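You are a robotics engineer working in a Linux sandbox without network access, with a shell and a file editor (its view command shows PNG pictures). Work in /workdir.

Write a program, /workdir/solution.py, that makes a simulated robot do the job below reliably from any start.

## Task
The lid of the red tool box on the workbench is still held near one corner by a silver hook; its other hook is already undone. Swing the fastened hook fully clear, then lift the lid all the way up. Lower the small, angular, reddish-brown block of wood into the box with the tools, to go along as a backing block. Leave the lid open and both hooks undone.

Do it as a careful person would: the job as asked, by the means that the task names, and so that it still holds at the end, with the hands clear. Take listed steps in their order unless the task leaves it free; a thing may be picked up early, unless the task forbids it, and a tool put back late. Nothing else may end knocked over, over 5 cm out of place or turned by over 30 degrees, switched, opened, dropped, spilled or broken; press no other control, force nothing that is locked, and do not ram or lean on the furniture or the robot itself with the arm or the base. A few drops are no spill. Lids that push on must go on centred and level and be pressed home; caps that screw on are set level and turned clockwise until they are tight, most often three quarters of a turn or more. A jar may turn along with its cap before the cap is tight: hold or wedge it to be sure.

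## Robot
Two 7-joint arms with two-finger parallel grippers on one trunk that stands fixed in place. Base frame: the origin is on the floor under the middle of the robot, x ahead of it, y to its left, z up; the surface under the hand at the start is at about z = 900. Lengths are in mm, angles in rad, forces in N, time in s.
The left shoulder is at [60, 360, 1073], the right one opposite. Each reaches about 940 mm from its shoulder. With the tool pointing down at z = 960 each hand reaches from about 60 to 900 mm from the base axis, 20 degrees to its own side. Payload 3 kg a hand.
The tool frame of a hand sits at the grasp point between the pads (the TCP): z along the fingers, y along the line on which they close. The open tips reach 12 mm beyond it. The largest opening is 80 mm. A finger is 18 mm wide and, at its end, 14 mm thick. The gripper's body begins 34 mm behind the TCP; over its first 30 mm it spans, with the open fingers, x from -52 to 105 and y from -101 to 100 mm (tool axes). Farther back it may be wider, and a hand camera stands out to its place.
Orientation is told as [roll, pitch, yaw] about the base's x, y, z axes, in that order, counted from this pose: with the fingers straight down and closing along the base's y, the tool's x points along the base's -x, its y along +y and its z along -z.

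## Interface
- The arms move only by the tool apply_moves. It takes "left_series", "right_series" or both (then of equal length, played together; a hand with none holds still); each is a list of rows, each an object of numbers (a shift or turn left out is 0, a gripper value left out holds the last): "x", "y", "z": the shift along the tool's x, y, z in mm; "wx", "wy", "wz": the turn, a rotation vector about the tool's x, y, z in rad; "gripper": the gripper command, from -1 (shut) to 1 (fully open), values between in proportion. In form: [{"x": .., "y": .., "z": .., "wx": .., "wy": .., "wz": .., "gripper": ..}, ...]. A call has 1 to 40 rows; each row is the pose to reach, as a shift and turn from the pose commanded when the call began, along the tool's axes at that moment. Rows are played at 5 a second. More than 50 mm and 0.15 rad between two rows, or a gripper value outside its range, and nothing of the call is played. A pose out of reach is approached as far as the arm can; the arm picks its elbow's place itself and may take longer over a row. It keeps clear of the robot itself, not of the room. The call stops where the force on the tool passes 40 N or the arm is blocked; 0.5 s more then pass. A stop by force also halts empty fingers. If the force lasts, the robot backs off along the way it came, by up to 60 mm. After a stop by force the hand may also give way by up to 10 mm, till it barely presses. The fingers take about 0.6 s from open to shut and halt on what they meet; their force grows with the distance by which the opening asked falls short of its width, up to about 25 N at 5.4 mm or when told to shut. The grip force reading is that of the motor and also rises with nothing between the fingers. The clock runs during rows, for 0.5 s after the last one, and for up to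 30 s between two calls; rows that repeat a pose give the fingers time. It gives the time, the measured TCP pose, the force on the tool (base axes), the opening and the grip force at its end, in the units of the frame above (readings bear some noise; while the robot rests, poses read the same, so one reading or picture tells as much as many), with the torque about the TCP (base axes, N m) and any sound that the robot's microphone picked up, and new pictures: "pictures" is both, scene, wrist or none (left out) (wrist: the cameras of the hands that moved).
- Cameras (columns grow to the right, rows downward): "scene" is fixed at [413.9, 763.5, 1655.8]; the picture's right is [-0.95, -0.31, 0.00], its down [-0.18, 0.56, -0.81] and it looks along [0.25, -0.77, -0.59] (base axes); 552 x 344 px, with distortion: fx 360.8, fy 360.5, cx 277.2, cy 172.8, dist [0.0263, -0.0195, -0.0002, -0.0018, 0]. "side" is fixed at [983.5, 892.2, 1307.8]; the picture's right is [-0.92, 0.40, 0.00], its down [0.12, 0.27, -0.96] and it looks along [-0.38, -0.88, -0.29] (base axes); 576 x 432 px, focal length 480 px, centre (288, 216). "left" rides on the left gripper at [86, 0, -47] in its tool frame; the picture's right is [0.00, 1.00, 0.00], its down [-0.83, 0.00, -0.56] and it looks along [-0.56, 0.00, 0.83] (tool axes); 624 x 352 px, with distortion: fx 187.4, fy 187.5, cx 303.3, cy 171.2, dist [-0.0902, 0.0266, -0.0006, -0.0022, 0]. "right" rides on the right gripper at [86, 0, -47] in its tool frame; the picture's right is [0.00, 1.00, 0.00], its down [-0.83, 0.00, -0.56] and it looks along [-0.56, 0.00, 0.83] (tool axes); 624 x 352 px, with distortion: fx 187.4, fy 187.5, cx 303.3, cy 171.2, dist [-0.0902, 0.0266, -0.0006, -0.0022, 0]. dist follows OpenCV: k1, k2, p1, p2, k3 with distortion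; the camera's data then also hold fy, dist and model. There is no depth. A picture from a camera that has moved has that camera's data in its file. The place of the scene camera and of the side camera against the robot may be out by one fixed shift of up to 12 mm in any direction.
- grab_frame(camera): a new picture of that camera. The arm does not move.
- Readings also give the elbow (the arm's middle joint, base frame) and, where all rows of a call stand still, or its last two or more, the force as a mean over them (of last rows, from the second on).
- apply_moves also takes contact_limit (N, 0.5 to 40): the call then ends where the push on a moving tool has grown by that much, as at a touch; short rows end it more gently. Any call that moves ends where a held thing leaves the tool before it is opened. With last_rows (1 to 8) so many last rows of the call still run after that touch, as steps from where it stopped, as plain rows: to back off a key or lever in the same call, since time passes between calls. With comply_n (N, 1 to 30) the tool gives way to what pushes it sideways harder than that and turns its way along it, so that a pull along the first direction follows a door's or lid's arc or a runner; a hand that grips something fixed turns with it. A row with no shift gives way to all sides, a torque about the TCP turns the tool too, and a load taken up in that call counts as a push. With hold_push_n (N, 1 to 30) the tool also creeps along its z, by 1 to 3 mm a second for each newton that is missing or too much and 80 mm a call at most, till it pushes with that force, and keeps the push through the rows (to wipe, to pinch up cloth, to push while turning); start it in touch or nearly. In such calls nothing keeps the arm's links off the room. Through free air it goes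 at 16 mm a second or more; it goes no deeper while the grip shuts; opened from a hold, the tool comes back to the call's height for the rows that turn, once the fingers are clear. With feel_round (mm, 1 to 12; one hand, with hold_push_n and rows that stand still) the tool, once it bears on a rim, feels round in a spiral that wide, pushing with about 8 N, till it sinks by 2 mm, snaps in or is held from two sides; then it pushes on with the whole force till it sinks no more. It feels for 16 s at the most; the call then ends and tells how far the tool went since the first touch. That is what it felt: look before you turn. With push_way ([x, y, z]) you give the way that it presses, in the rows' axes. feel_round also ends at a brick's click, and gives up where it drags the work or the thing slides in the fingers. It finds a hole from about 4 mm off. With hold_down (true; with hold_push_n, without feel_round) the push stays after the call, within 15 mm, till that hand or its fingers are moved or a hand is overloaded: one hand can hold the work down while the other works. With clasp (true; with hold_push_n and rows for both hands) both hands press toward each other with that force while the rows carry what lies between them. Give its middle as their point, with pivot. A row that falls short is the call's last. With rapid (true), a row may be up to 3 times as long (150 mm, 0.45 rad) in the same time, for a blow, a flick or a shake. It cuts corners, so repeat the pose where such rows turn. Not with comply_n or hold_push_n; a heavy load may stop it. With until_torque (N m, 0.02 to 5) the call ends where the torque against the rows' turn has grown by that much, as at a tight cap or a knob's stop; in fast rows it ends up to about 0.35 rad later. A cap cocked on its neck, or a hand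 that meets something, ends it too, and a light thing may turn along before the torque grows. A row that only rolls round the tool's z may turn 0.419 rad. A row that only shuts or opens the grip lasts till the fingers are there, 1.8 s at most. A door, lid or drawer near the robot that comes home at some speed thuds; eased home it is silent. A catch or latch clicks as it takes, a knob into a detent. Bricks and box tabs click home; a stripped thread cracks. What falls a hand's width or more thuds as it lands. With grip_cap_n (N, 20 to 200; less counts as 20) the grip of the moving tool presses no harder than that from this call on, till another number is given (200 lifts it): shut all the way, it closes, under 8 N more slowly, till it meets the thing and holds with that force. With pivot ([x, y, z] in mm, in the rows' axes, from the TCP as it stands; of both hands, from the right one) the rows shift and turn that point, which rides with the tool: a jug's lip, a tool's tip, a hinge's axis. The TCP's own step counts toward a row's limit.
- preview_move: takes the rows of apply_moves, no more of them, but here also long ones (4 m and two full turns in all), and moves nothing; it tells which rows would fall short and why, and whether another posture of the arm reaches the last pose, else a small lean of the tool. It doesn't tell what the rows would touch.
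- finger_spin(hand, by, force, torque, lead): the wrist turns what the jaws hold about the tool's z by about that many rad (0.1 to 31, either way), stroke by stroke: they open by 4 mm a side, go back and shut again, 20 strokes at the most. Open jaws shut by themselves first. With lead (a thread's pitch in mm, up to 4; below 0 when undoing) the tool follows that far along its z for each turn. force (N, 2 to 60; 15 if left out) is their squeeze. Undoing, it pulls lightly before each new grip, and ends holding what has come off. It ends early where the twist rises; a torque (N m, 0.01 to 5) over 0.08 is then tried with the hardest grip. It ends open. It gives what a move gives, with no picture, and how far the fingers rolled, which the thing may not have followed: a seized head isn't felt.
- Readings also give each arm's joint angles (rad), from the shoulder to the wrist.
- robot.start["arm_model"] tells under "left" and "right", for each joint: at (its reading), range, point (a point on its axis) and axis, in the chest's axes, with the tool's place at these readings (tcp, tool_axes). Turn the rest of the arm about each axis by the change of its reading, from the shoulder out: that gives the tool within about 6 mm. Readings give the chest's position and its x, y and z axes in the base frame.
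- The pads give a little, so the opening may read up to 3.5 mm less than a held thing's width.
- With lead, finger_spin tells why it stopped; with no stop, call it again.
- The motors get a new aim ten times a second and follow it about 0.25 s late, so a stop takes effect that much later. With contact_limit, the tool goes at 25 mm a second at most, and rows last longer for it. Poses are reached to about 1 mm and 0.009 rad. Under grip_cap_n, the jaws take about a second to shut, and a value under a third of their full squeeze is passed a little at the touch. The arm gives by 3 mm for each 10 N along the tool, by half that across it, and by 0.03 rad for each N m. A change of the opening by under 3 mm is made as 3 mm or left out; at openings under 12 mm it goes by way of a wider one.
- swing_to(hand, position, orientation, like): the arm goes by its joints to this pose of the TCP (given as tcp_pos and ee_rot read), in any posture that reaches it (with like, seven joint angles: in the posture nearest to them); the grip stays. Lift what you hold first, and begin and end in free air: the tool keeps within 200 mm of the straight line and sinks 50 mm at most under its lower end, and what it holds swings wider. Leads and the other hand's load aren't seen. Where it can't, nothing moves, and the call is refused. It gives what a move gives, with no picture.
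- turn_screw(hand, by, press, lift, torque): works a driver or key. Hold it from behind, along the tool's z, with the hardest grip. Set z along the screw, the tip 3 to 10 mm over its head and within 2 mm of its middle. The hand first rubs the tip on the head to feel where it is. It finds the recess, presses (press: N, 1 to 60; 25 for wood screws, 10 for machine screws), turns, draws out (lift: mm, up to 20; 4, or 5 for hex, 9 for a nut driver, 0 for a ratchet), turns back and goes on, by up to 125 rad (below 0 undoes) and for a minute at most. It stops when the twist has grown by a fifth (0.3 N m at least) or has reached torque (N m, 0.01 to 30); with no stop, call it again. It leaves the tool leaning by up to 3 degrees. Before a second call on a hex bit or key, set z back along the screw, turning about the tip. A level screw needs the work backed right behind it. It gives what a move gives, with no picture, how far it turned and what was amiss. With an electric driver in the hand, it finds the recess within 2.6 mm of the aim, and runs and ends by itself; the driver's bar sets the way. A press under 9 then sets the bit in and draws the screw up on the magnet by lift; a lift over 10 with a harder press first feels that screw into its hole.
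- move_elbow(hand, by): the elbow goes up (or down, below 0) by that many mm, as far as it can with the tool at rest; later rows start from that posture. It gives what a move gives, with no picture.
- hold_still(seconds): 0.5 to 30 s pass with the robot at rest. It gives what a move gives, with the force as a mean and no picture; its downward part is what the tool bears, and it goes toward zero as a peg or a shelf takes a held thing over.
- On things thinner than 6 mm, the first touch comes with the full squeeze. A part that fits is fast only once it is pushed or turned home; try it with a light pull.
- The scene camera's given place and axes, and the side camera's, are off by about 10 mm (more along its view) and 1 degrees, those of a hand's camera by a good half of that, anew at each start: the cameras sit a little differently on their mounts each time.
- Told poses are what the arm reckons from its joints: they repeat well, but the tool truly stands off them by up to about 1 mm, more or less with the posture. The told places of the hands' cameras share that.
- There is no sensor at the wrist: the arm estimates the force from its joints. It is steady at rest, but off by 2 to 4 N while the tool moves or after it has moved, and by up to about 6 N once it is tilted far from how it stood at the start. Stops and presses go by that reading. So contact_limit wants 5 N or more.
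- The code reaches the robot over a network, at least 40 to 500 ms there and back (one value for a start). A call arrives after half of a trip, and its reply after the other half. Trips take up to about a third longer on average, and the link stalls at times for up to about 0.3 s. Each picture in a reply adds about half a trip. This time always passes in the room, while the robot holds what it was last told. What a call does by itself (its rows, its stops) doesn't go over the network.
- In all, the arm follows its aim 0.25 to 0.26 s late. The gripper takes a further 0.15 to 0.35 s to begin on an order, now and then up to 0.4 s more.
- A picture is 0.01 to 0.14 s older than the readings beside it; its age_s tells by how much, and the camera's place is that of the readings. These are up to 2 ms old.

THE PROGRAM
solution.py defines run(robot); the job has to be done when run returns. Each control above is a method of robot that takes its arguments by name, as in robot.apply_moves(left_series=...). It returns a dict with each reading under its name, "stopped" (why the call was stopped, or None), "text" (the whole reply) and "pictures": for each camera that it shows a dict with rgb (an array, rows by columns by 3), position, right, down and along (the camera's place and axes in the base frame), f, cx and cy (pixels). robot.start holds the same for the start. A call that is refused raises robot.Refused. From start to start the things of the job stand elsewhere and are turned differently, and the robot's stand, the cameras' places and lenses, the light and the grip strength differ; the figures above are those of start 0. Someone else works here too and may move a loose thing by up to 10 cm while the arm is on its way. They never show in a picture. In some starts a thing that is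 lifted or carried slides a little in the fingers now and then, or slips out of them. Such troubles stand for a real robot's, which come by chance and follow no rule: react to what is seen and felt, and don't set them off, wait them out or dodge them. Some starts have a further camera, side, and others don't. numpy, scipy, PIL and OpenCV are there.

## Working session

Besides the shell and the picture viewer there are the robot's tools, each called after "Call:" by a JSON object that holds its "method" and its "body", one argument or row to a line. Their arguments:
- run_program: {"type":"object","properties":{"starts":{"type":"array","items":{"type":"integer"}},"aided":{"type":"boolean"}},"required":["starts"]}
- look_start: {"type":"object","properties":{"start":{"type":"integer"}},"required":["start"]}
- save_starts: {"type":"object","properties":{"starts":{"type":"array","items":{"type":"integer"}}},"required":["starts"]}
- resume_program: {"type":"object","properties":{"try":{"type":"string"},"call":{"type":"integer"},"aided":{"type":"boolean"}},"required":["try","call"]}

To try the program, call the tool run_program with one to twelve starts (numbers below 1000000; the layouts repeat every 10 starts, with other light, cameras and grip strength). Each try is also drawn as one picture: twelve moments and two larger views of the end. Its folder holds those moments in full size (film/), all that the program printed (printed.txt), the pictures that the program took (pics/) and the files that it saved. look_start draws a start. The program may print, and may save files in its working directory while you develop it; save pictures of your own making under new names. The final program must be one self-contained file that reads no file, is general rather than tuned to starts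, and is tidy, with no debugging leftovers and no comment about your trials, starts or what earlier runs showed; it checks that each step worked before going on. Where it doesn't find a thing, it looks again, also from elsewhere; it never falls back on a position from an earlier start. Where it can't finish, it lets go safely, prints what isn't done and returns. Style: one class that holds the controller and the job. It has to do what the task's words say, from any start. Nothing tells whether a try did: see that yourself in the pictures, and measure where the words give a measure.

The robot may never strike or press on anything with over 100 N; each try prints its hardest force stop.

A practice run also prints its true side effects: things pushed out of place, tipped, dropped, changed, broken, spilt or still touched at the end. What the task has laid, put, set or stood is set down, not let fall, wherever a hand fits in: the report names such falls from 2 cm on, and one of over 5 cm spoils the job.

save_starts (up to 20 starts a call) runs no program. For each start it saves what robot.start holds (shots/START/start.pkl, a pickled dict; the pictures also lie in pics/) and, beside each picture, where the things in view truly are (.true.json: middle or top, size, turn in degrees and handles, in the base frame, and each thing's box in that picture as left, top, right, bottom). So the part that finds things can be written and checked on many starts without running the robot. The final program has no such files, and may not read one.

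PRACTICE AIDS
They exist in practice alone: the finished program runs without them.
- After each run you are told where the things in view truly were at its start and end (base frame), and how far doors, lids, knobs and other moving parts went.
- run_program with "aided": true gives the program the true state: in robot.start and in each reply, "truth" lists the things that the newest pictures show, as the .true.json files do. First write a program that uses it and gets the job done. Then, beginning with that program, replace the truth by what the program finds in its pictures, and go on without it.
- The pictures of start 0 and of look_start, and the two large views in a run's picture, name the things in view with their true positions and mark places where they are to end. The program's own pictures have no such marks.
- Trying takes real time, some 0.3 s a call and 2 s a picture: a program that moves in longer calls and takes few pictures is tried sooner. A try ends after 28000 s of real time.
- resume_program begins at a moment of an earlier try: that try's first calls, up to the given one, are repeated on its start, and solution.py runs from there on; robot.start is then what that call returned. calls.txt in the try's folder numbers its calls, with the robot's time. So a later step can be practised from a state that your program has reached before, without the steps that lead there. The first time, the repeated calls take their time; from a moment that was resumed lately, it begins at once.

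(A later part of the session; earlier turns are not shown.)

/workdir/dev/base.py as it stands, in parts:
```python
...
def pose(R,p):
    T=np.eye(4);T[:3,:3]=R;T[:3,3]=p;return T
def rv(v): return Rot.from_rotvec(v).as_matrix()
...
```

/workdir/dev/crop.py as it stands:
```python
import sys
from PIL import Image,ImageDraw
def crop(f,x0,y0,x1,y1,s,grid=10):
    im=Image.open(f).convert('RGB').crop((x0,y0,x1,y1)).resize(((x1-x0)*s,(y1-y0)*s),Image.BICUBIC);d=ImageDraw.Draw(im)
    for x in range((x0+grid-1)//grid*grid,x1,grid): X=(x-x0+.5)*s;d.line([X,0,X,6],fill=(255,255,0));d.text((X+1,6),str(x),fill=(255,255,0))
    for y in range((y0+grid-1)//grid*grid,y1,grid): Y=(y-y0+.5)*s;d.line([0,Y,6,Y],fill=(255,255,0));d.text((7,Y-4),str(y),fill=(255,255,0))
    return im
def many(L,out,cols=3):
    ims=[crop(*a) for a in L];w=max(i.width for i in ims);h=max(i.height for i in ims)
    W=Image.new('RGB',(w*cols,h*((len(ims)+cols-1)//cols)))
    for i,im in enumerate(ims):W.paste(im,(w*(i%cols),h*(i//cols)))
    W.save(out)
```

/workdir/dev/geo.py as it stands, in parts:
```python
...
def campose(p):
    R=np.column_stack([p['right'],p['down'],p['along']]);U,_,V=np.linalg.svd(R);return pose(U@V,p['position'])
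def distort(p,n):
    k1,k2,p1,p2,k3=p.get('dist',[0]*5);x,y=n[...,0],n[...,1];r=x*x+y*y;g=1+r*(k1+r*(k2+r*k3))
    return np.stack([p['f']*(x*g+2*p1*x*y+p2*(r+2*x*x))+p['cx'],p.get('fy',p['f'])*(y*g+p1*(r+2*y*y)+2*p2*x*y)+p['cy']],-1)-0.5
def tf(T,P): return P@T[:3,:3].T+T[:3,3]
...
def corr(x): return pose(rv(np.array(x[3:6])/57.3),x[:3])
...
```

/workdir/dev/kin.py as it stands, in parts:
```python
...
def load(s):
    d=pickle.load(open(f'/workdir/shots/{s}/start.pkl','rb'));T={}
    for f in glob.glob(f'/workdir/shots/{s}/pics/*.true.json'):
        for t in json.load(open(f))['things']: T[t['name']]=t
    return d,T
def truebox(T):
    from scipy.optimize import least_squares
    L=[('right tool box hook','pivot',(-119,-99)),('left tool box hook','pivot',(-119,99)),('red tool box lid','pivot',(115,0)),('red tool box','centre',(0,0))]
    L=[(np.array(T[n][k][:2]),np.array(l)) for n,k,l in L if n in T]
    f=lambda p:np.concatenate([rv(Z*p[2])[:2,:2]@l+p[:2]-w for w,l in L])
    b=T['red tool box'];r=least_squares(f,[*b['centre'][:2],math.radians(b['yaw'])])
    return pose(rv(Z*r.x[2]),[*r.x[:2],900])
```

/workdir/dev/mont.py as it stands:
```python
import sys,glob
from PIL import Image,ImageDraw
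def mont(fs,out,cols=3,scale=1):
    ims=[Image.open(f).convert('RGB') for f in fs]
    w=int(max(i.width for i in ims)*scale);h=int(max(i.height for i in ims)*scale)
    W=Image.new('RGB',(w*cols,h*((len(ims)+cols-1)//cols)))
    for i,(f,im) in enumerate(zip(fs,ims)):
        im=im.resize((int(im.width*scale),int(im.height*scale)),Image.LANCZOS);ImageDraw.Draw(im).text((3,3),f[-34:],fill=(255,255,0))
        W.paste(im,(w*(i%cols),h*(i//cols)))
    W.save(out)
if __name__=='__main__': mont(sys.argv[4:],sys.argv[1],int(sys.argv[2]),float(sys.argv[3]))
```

View /tmp/m.png

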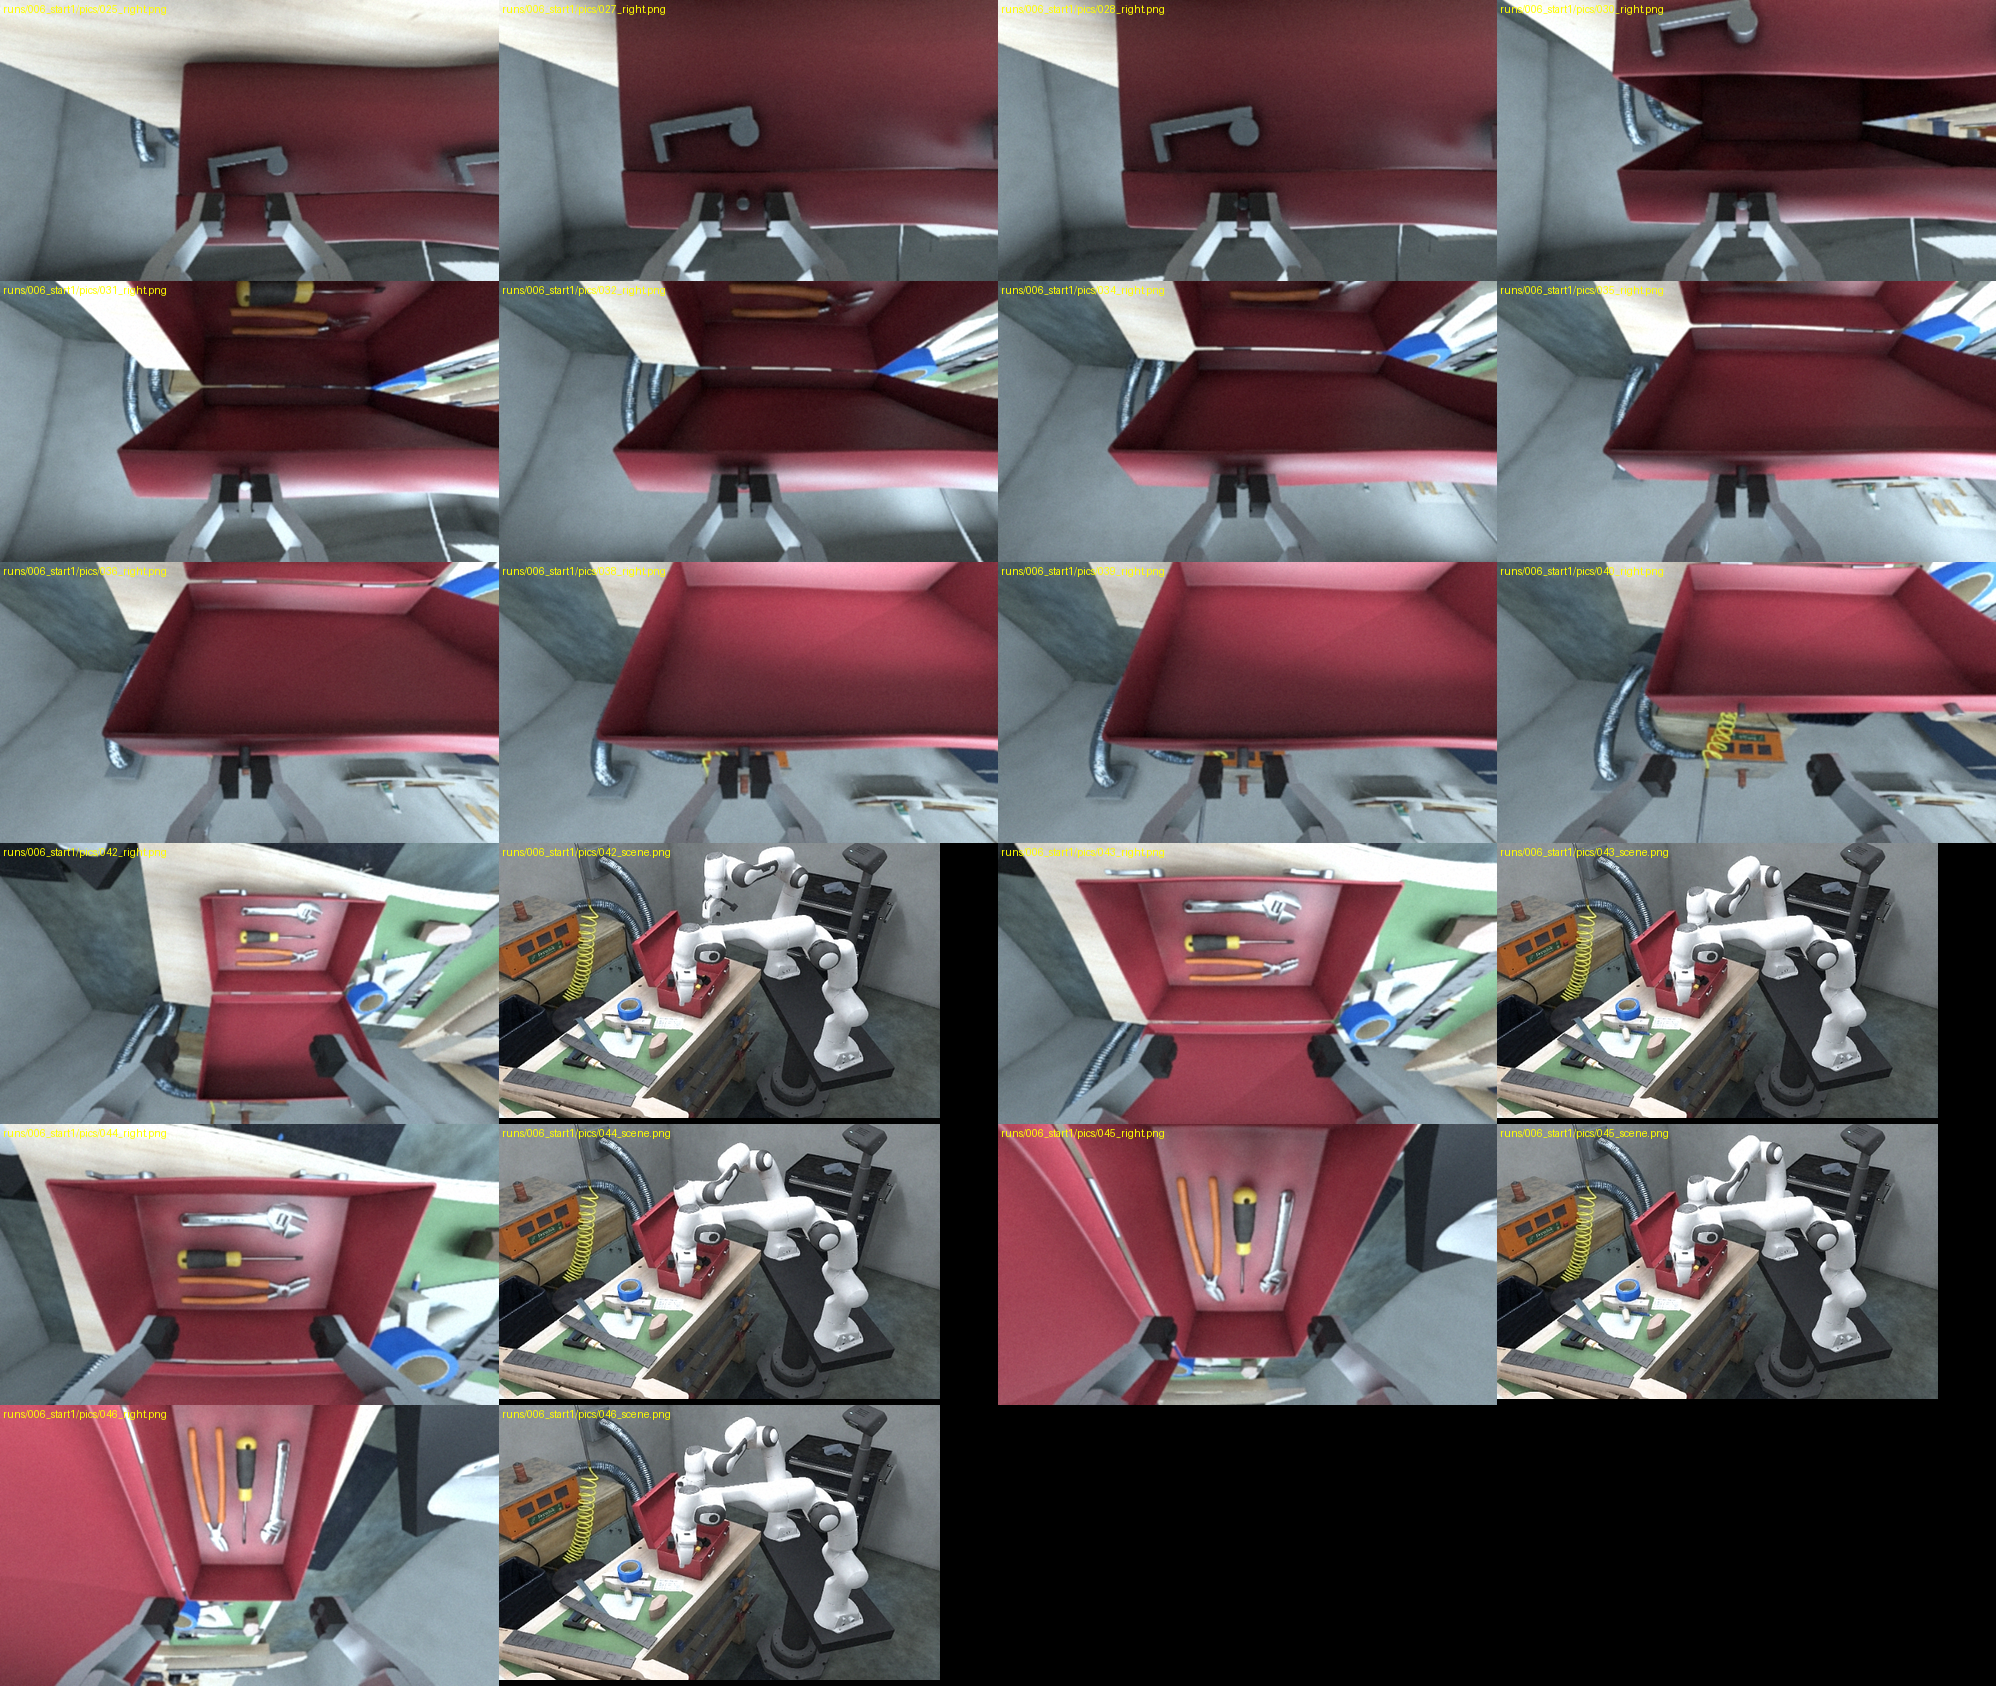

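View /tmp/m2.png

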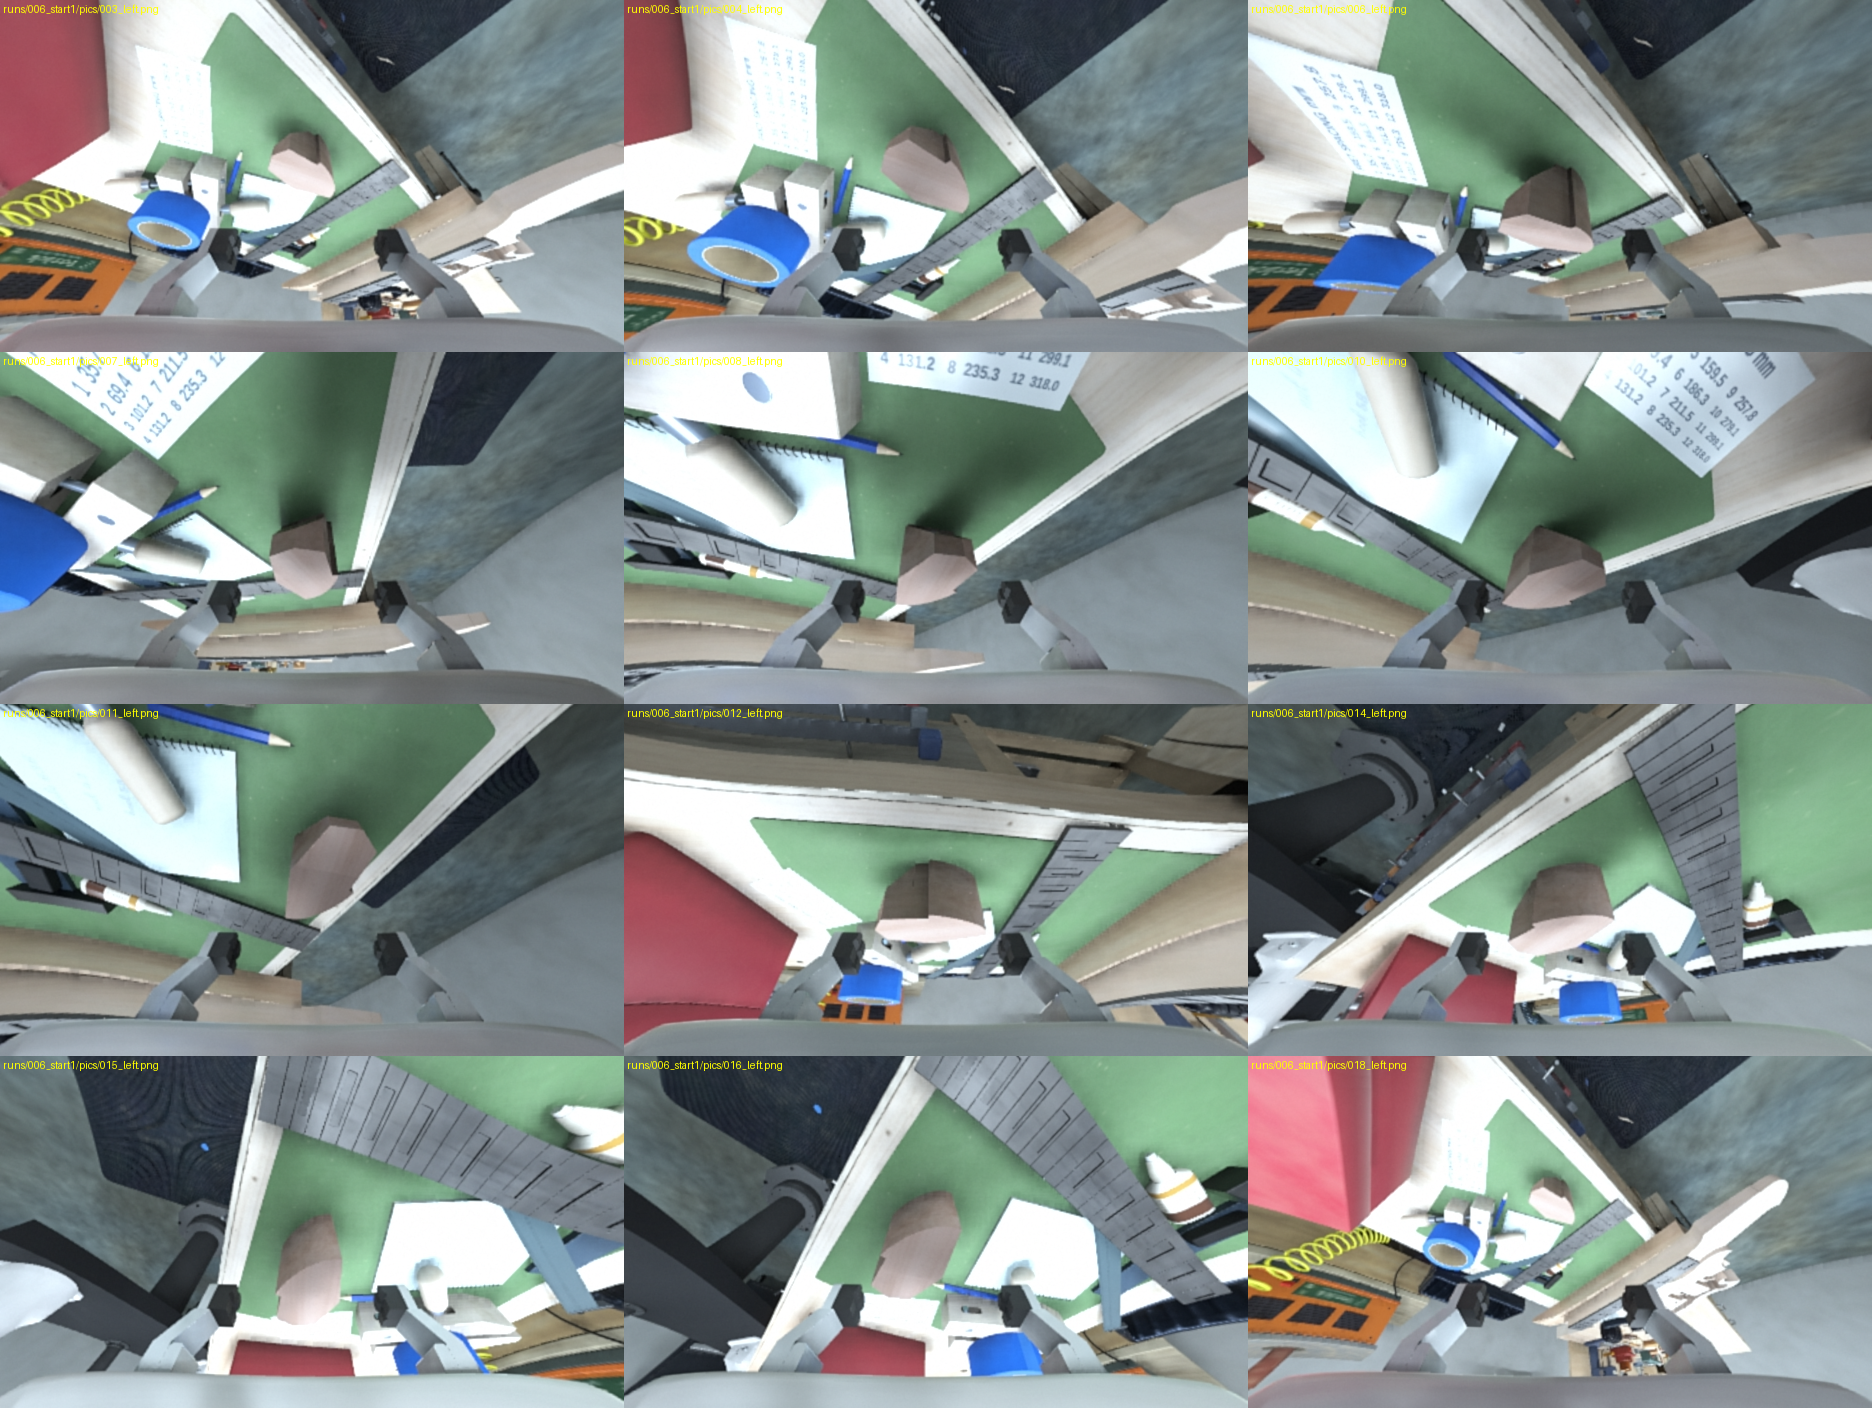

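```bash
cd /workdir/dev; python3 -c "
from crop import *
p='../runs/006_start1/pics/%03d_left.png'
L=[(4,245,110),(6,240,150),(7,245,145),(8,250,150),(10,245,155),(11,270,105),(12,248,140),(14,250,145),(15,250,150),(16,235,125)]
many([(p%i,x,y,x+120,y+125,4) for i,x,y in L]+[('../runs/002_start0/pics/020_left.png',255,120,375,245,4),('../runs/002_start0/pics/021_left.png',245,125,365,250,4),('../runs/002_start0/pics/023_left.png',255,130,375,255,4),('../runs/002_start0/pics/024_left.png',250,115,370,240,4),('../shots/0/pics/000_side.png',140,310,260,432,4),('../shots/8/pics/000_side.png',50,300,170,425,4)],'/tmp/m.png',4)"
```

```text
(no output)
```

View /tmp/m.png

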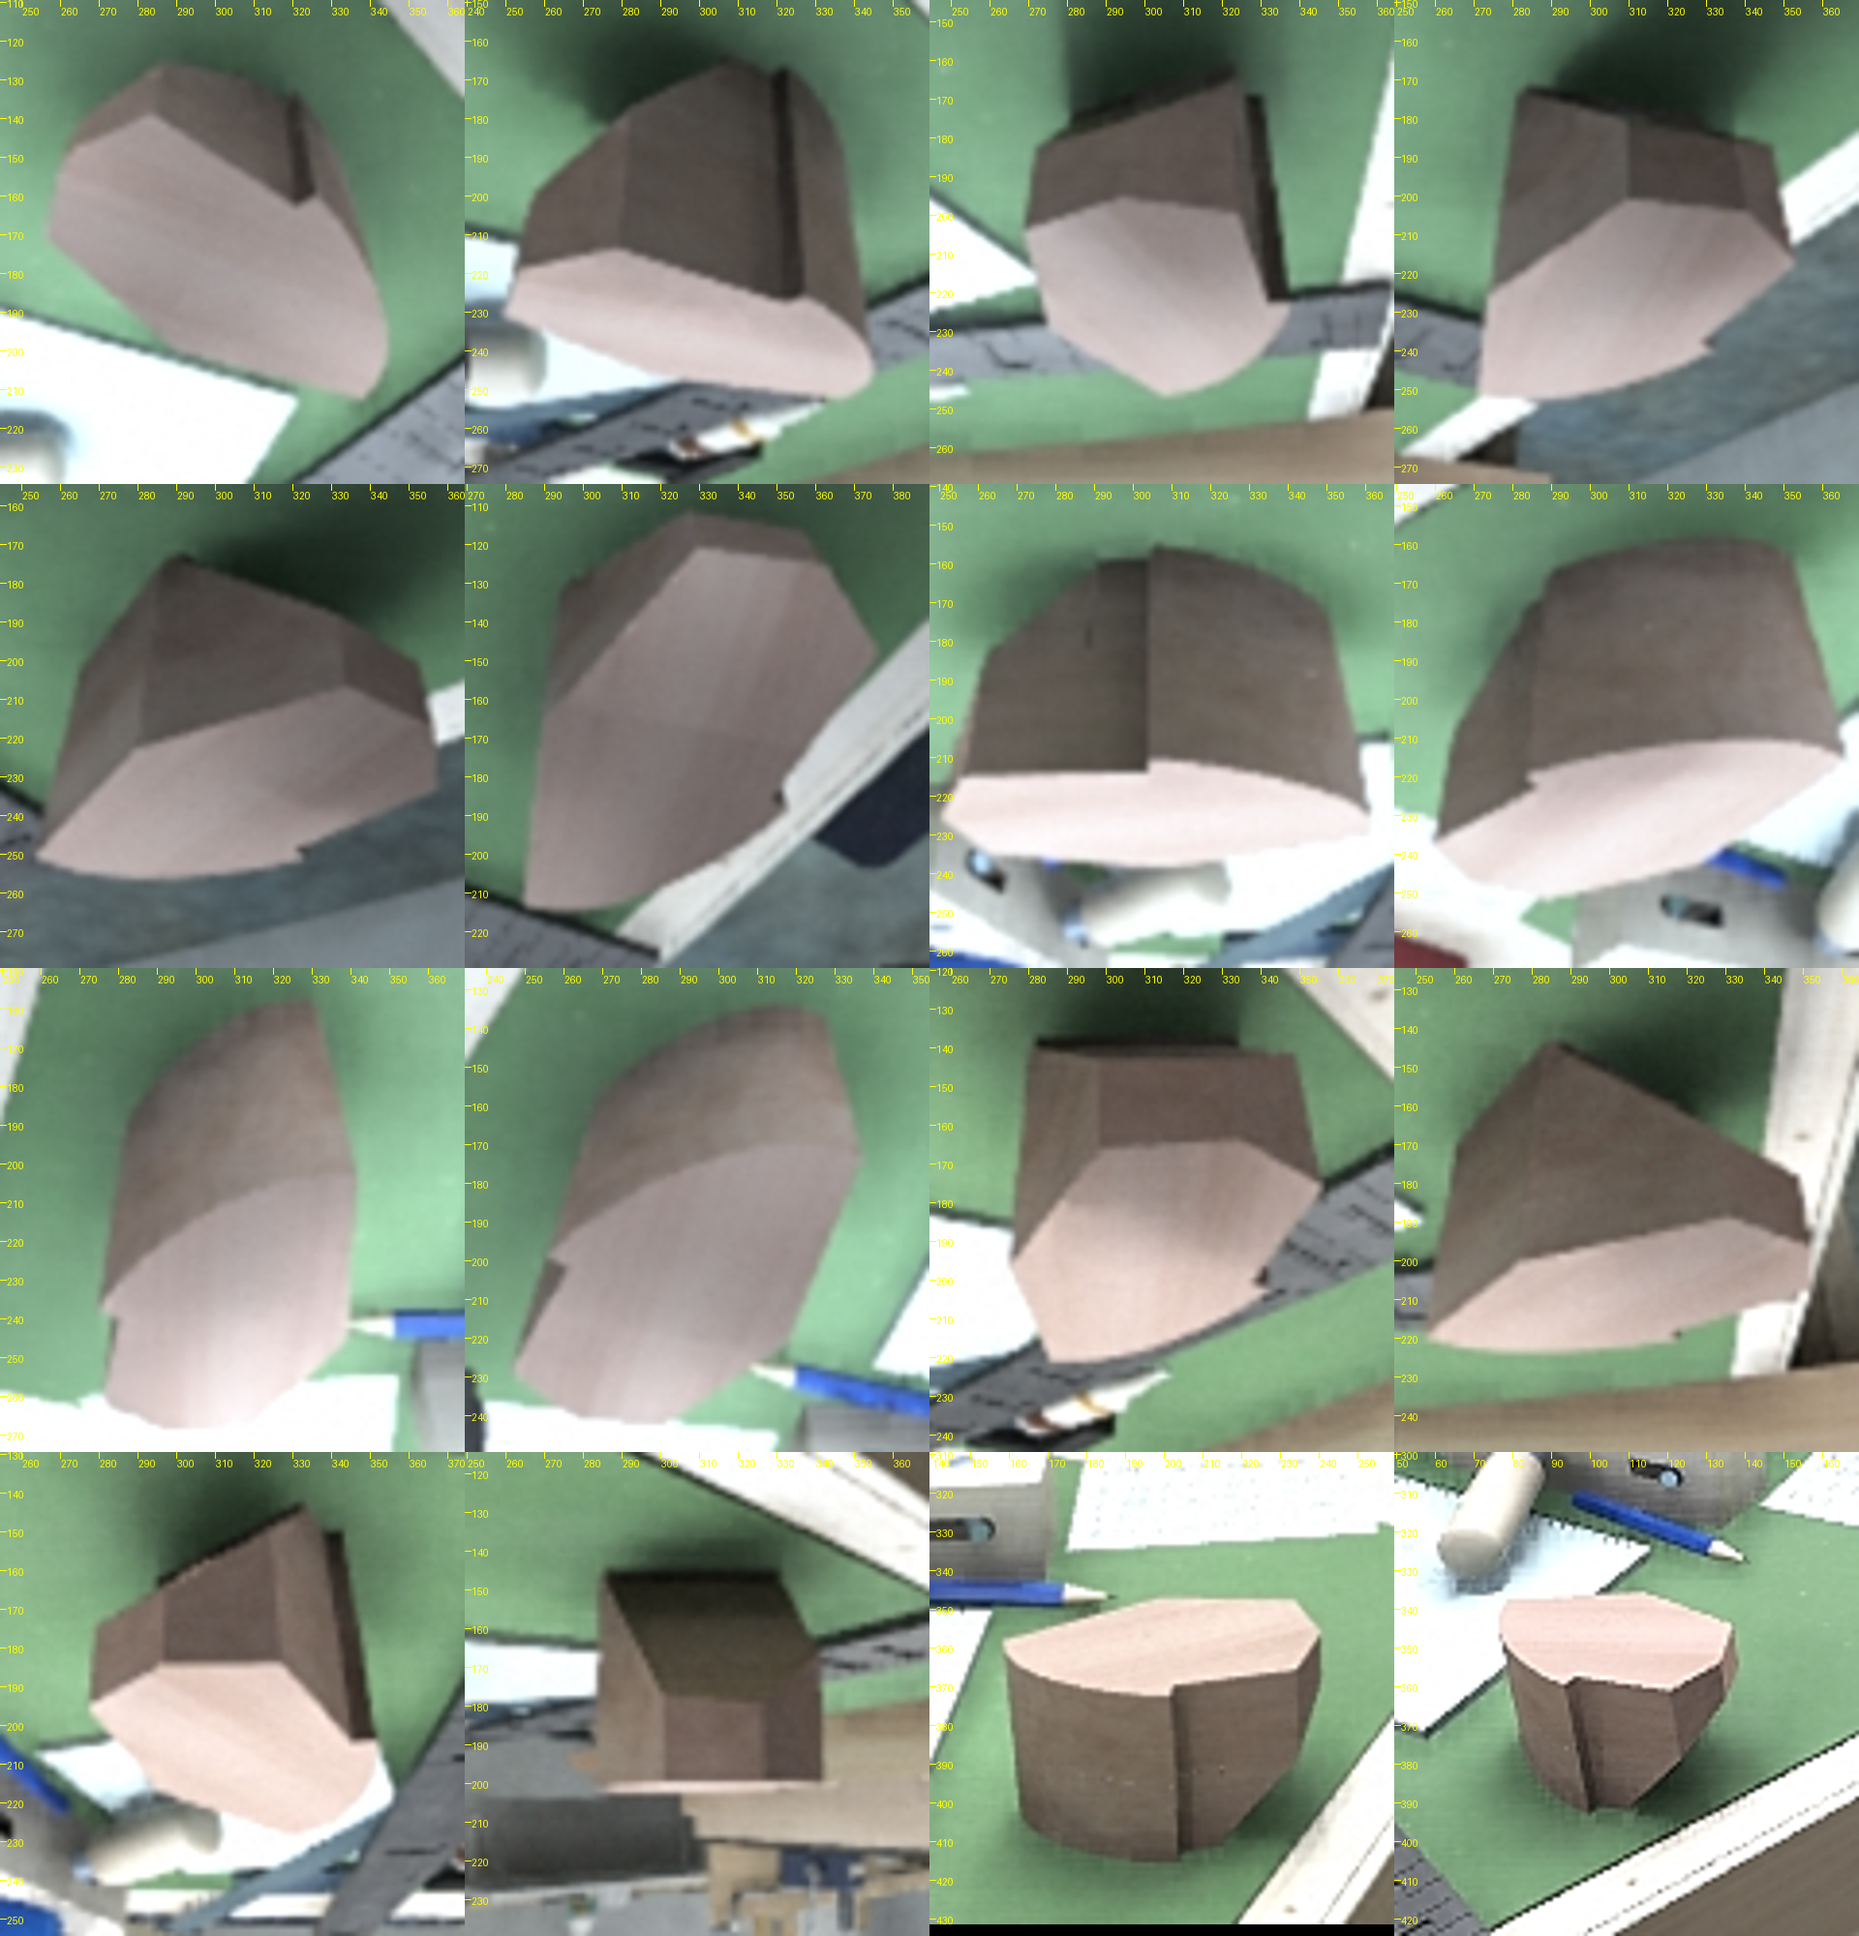

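```bash
cd /workdir/dev; cat > blk.py <<'E'
from geo import *
log=[l for l in pickle.load(open('../runs/006_start1/log.pkl','rb')) if l['cam']=='left']
ids=[0,1,3,4,6,7,8,10,11,12,14,15,16,18];print(len(log))
import os;print(sorted(f for f in os.listdir('../runs/006_start1/pics') if 'left.png' in f))
V=dict(zip(ids,log))
O={4:(0,0,245,110,dict(A=(370,403),B=(185,355),C=(47,238),D=(62,157),E=(155,114),F=(301,209),G=(321,198),a=(392,350),b=(372,280),e=(168,62),d=(64,150),g=(300,95))),
8:(3,0,250,150,dict(A=(1497,402),B=(1507,298),C=(1647,200),D=(1769,214),E=(1817,266),F=(1727,346),G=(1737,354),c=(1648,117),e=(1795,148),d=(1758,138),p=(1540,92))),
10:(0,1,245,155,dict(A=(36,870),B=(139,758),C=(351,694),D=(437,733),E=(443,798),F=(301,861),G=(305,871),p=(182,562),c=(346,630),d=(424,672))),
11:(1,1,270,105,dict(A=(531,915),B=(553,722),C=(705,554),D=(838,572),E=(888,660),F=(785,806),G=(797,818))),
7:(2,0,245,145,dict(A=(1181,401),B=(1056,330),C=(1037,232),D=(1137,199),E=(1254,216),F=(1284,304),G=(1305,306),e=(1253,76),c=(1049,150))),
12:(2,1,248,140,dict(A=(1388,838),E=(971,787),D=(953,826),F=(1162,781),G=(1164,768),q=(1110,568),e=(1000,660))),
14:(3,1,250,145,dict(A=(1866,765),G=(1547,782),F=(1556,796),E=(1452,853))),
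16:(1,2,235,125,dict(A=(872,1170),B=(794,1360),C=(672,1442),D=(580,1438),E=(521,1389),F=(573,1285),G=(553,1273)))}
names='ABCDEFG';obs=[]
px=lambda i,q:np.array([O[i][2]+(q[0]/.98-480*O[i][0])/4-.5,O[i][3]+(q[1]/.98-500*O[i][1])/4-.5])
for i in O:
    for n,q in O[i][4].items():
        if n in names: obs.append((i,names.index(n),px(i,q)))
Bk=pose(rv(Z*math.radians(-115)),[834,302,902])
def pr(x,i,P):
    c=tf(np.linalg.inv(campose(V[i]['pic'])@corr(x[:6]))@Bk,P);return distort(V[i]['pic'],c[...,:2]/c[...,2:])
def res(x):
    return np.r_[np.concatenate([pr(x,i,np.r_[x[6+2*k:8+2*k],61])-q for i,k,q in obs]),x[:6]/[5,5,5,.5,.5,.5]]
r=least_squares(res,np.zeros(20),loss='soft_l1');x=r.x;print(np.std(r.fun),x[:6]);print(dict(zip(names,x[6:].reshape(-1,2).round(1).tolist())))
# lower points on the vertical edges
for i,n,k in [(8,'c','C'),(10,'c','C'),(7,'c','C'),(8,'d','D'),(10,'d','D'),(4,'d','D'),(7,'e','E'),(4,'e','E'),(12,'e','E'),(8,'e','E')]:
    p=x[6:].reshape(-1,2)[names.index(k)];r=least_squares(lambda z:pr(x,i,np.r_[p,z])-px(i,O[i][4][n]),[30]);print(i,n,r.x,r.fun)
for i,n,z in [(8,'p',0),(10,'p',0),(12,'q',0),(4,'a',61),(4,'b',61),(4,'g',0)]:
    r=least_squares(lambda p:pr(x,i,np.r_[p,z])-px(i,O[i][4][n]),[0,0]);print(i,n,r.x)
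pickle.dump(x,open('blk.pkl','wb'))
# top view, rectified
g=np.stack(np.meshgrid(np.arange(-60,60,.2),np.arange(40,-40,-.2)),-1);P=np.concatenate([g,np.full(g.shape[:2]+(1,),61.)],-1)
ims=[]
for i in (4,11,16,15):
    q=pr(x,i,P).astype(np.float32);im=cv2.remap(V[i]['pic']['rgb'],q[...,0],q[...,1],cv2.INTER_CUBIC)
    for a in range(-60,60,10):
        for b_ in range(-40,40,10): cv2.circle(im,((a+60)*5,(40-b_)*5),3 if a==b_==0 else 1,(0,0,255),-1)
    ims.append(im)
cv2.imwrite('/tmp/m.png',np.vstack([np.hstack(ims[:2]),np.hstack(ims[2:])])[...,::-1])
E
python3 blk.py
```

```text
14
['000_left.png', '001_left.png', '003_left.png', '004_left.png', '006_left.png', '007_left.png', '008_left.png', '010_left.png', '011_left.png', '012_left.png', '014_left.png', '015_left.png', '016_left.png', '018_left.png']
0.618093874062264 [-3.25  0.19 -9.09  0.34  0.06 -0.24]
{'A': [-48.0, 23.9], 'B': [4.8, 29.8], 'C': [43.8, 11.2], 'D': [46.3, -10.7], 'E': [32.9, -27.0], 'F': [-3.8, -21.0], 'G': [-6.2, -25.0]}
8 c [40.5] [-0.63  0.02]
10 c [44.29] [-1.45  0.21]
7 c [41.63] [-0.57 -0.08]
8 d [43.05] [-0.49  0.08]
10 d [44.26] [ 0.07 -0.02]
4 d [58.2] [0.67 0.28]
7 e [27.75] [-3.02  0.27]
4 e [29.28] [-0.68 -0.15]
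12 e [28.64] [-0.64 -0.11]
8 e [30.5] [-0.47  0.1 ]
8 p [ 5.29 28.24]
10 p [ 7.56 26.84]
12 q [  8.91 -21.51]
4 a [-44.03   5.76]
4 b [-28.07 -10.72]
4 g [ -7.71 -23.47]
```

View /tmp/m.png

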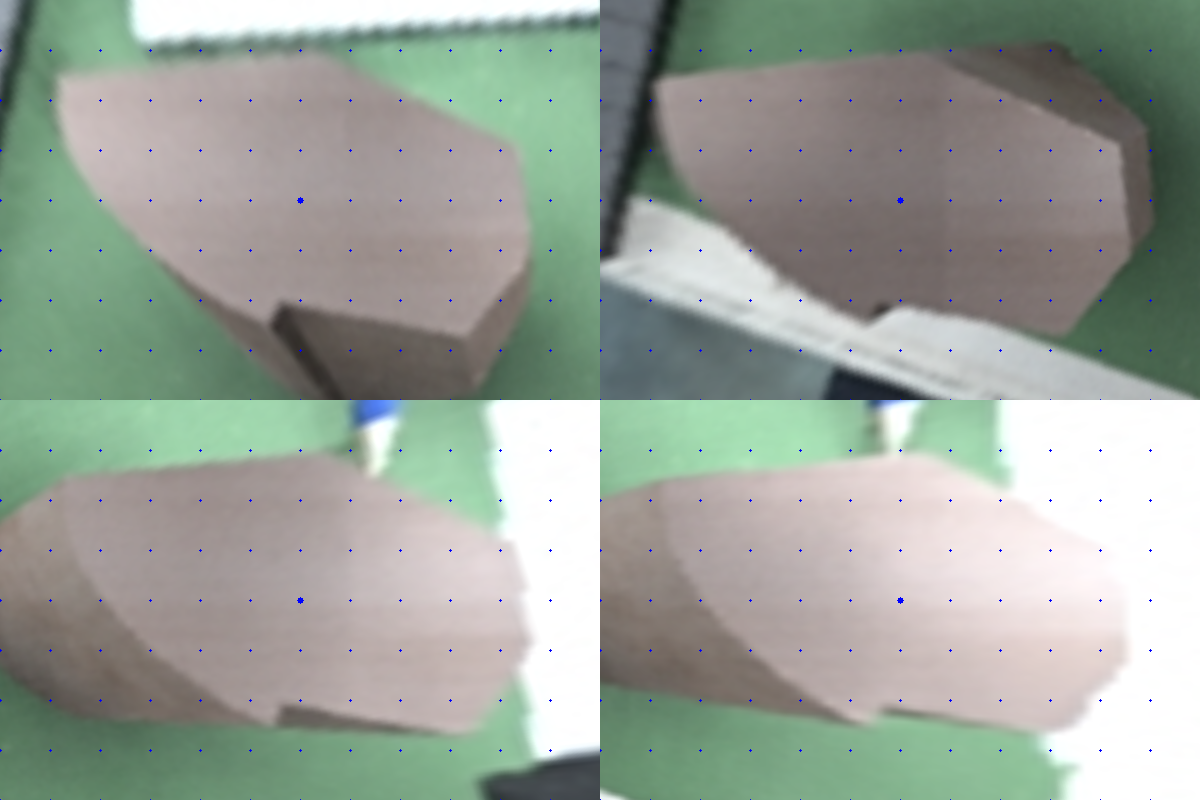

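```bash
cd /workdir/dev; cat > inn.py <<'E'
from geo import *
log=[l for l in pickle.load(open('../runs/006_start1/log.pkl','rb')) if l['cam']=='right']
Bx=truebox(log[-1]['truth']);I=np.linalg.inv(Bx)
for n,t in log[-1]['truth'].items():
    if any(k in n for k in('screwd','spanner','pliers')): print(n,tf(I,np.array(t['centre'])),t['size'],t['foot_top_z'])
g=np.stack(np.meshgrid(np.arange(-190,190,.4),np.arange(-125,125,.4)),-1)[...,::-1];P=np.concatenate([g,np.full(g.shape[:2]+(1,),10.)],-1)
ims=[]
for l in (log[-3],log[-2]):
    c=tf(np.linalg.inv(campose(l['pic']))@Bx,P);q=distort(l['pic'],c[...,:2]/c[...,2:]).astype(np.float32);im=cv2.remap(l['pic']['rgb'],q[...,0],q[...,1],cv2.INTER_CUBIC)
    for a in range(-180,190,20):
        for b_ in range(-120,125,20): cv2.circle(im,(int((a+190)*2.5),int((b_+125)*2.5)),3 if a==b_==0 else 1,(0,255,255),-1)
    ims.append(im)
cv2.imwrite('/tmp/m.png',np.vstack(ims)[...,::-1])
E
python3 inn.py; cd ..; python3 dev/mont.py /tmp/m2.png 2 1 $(ls runs/006_start1/film/* | tail -6); ls runs/006_start1/film/
```

```text
flat screwdriver [-5.55 -0.41 19.  ] [214.0, 34.0, 31.0] [904.0, 935.0]
adjustable spanner [-68.56  -0.01  12.  ] [208.0, 56.0, 15.0] [904.0, 919.0]
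water pump pliers [59.89  0.94 12.  ] [243.0, 58.0, 17.0] [902.0, 921.0]
00_0s.png
01_6s.png
02_20s.png
03_26s.png
04_40s.png
05_45s.png
06_56s.png
07_61s.png
08_66s.png
09_67s.png
10_72s.png
11_72s.png
```

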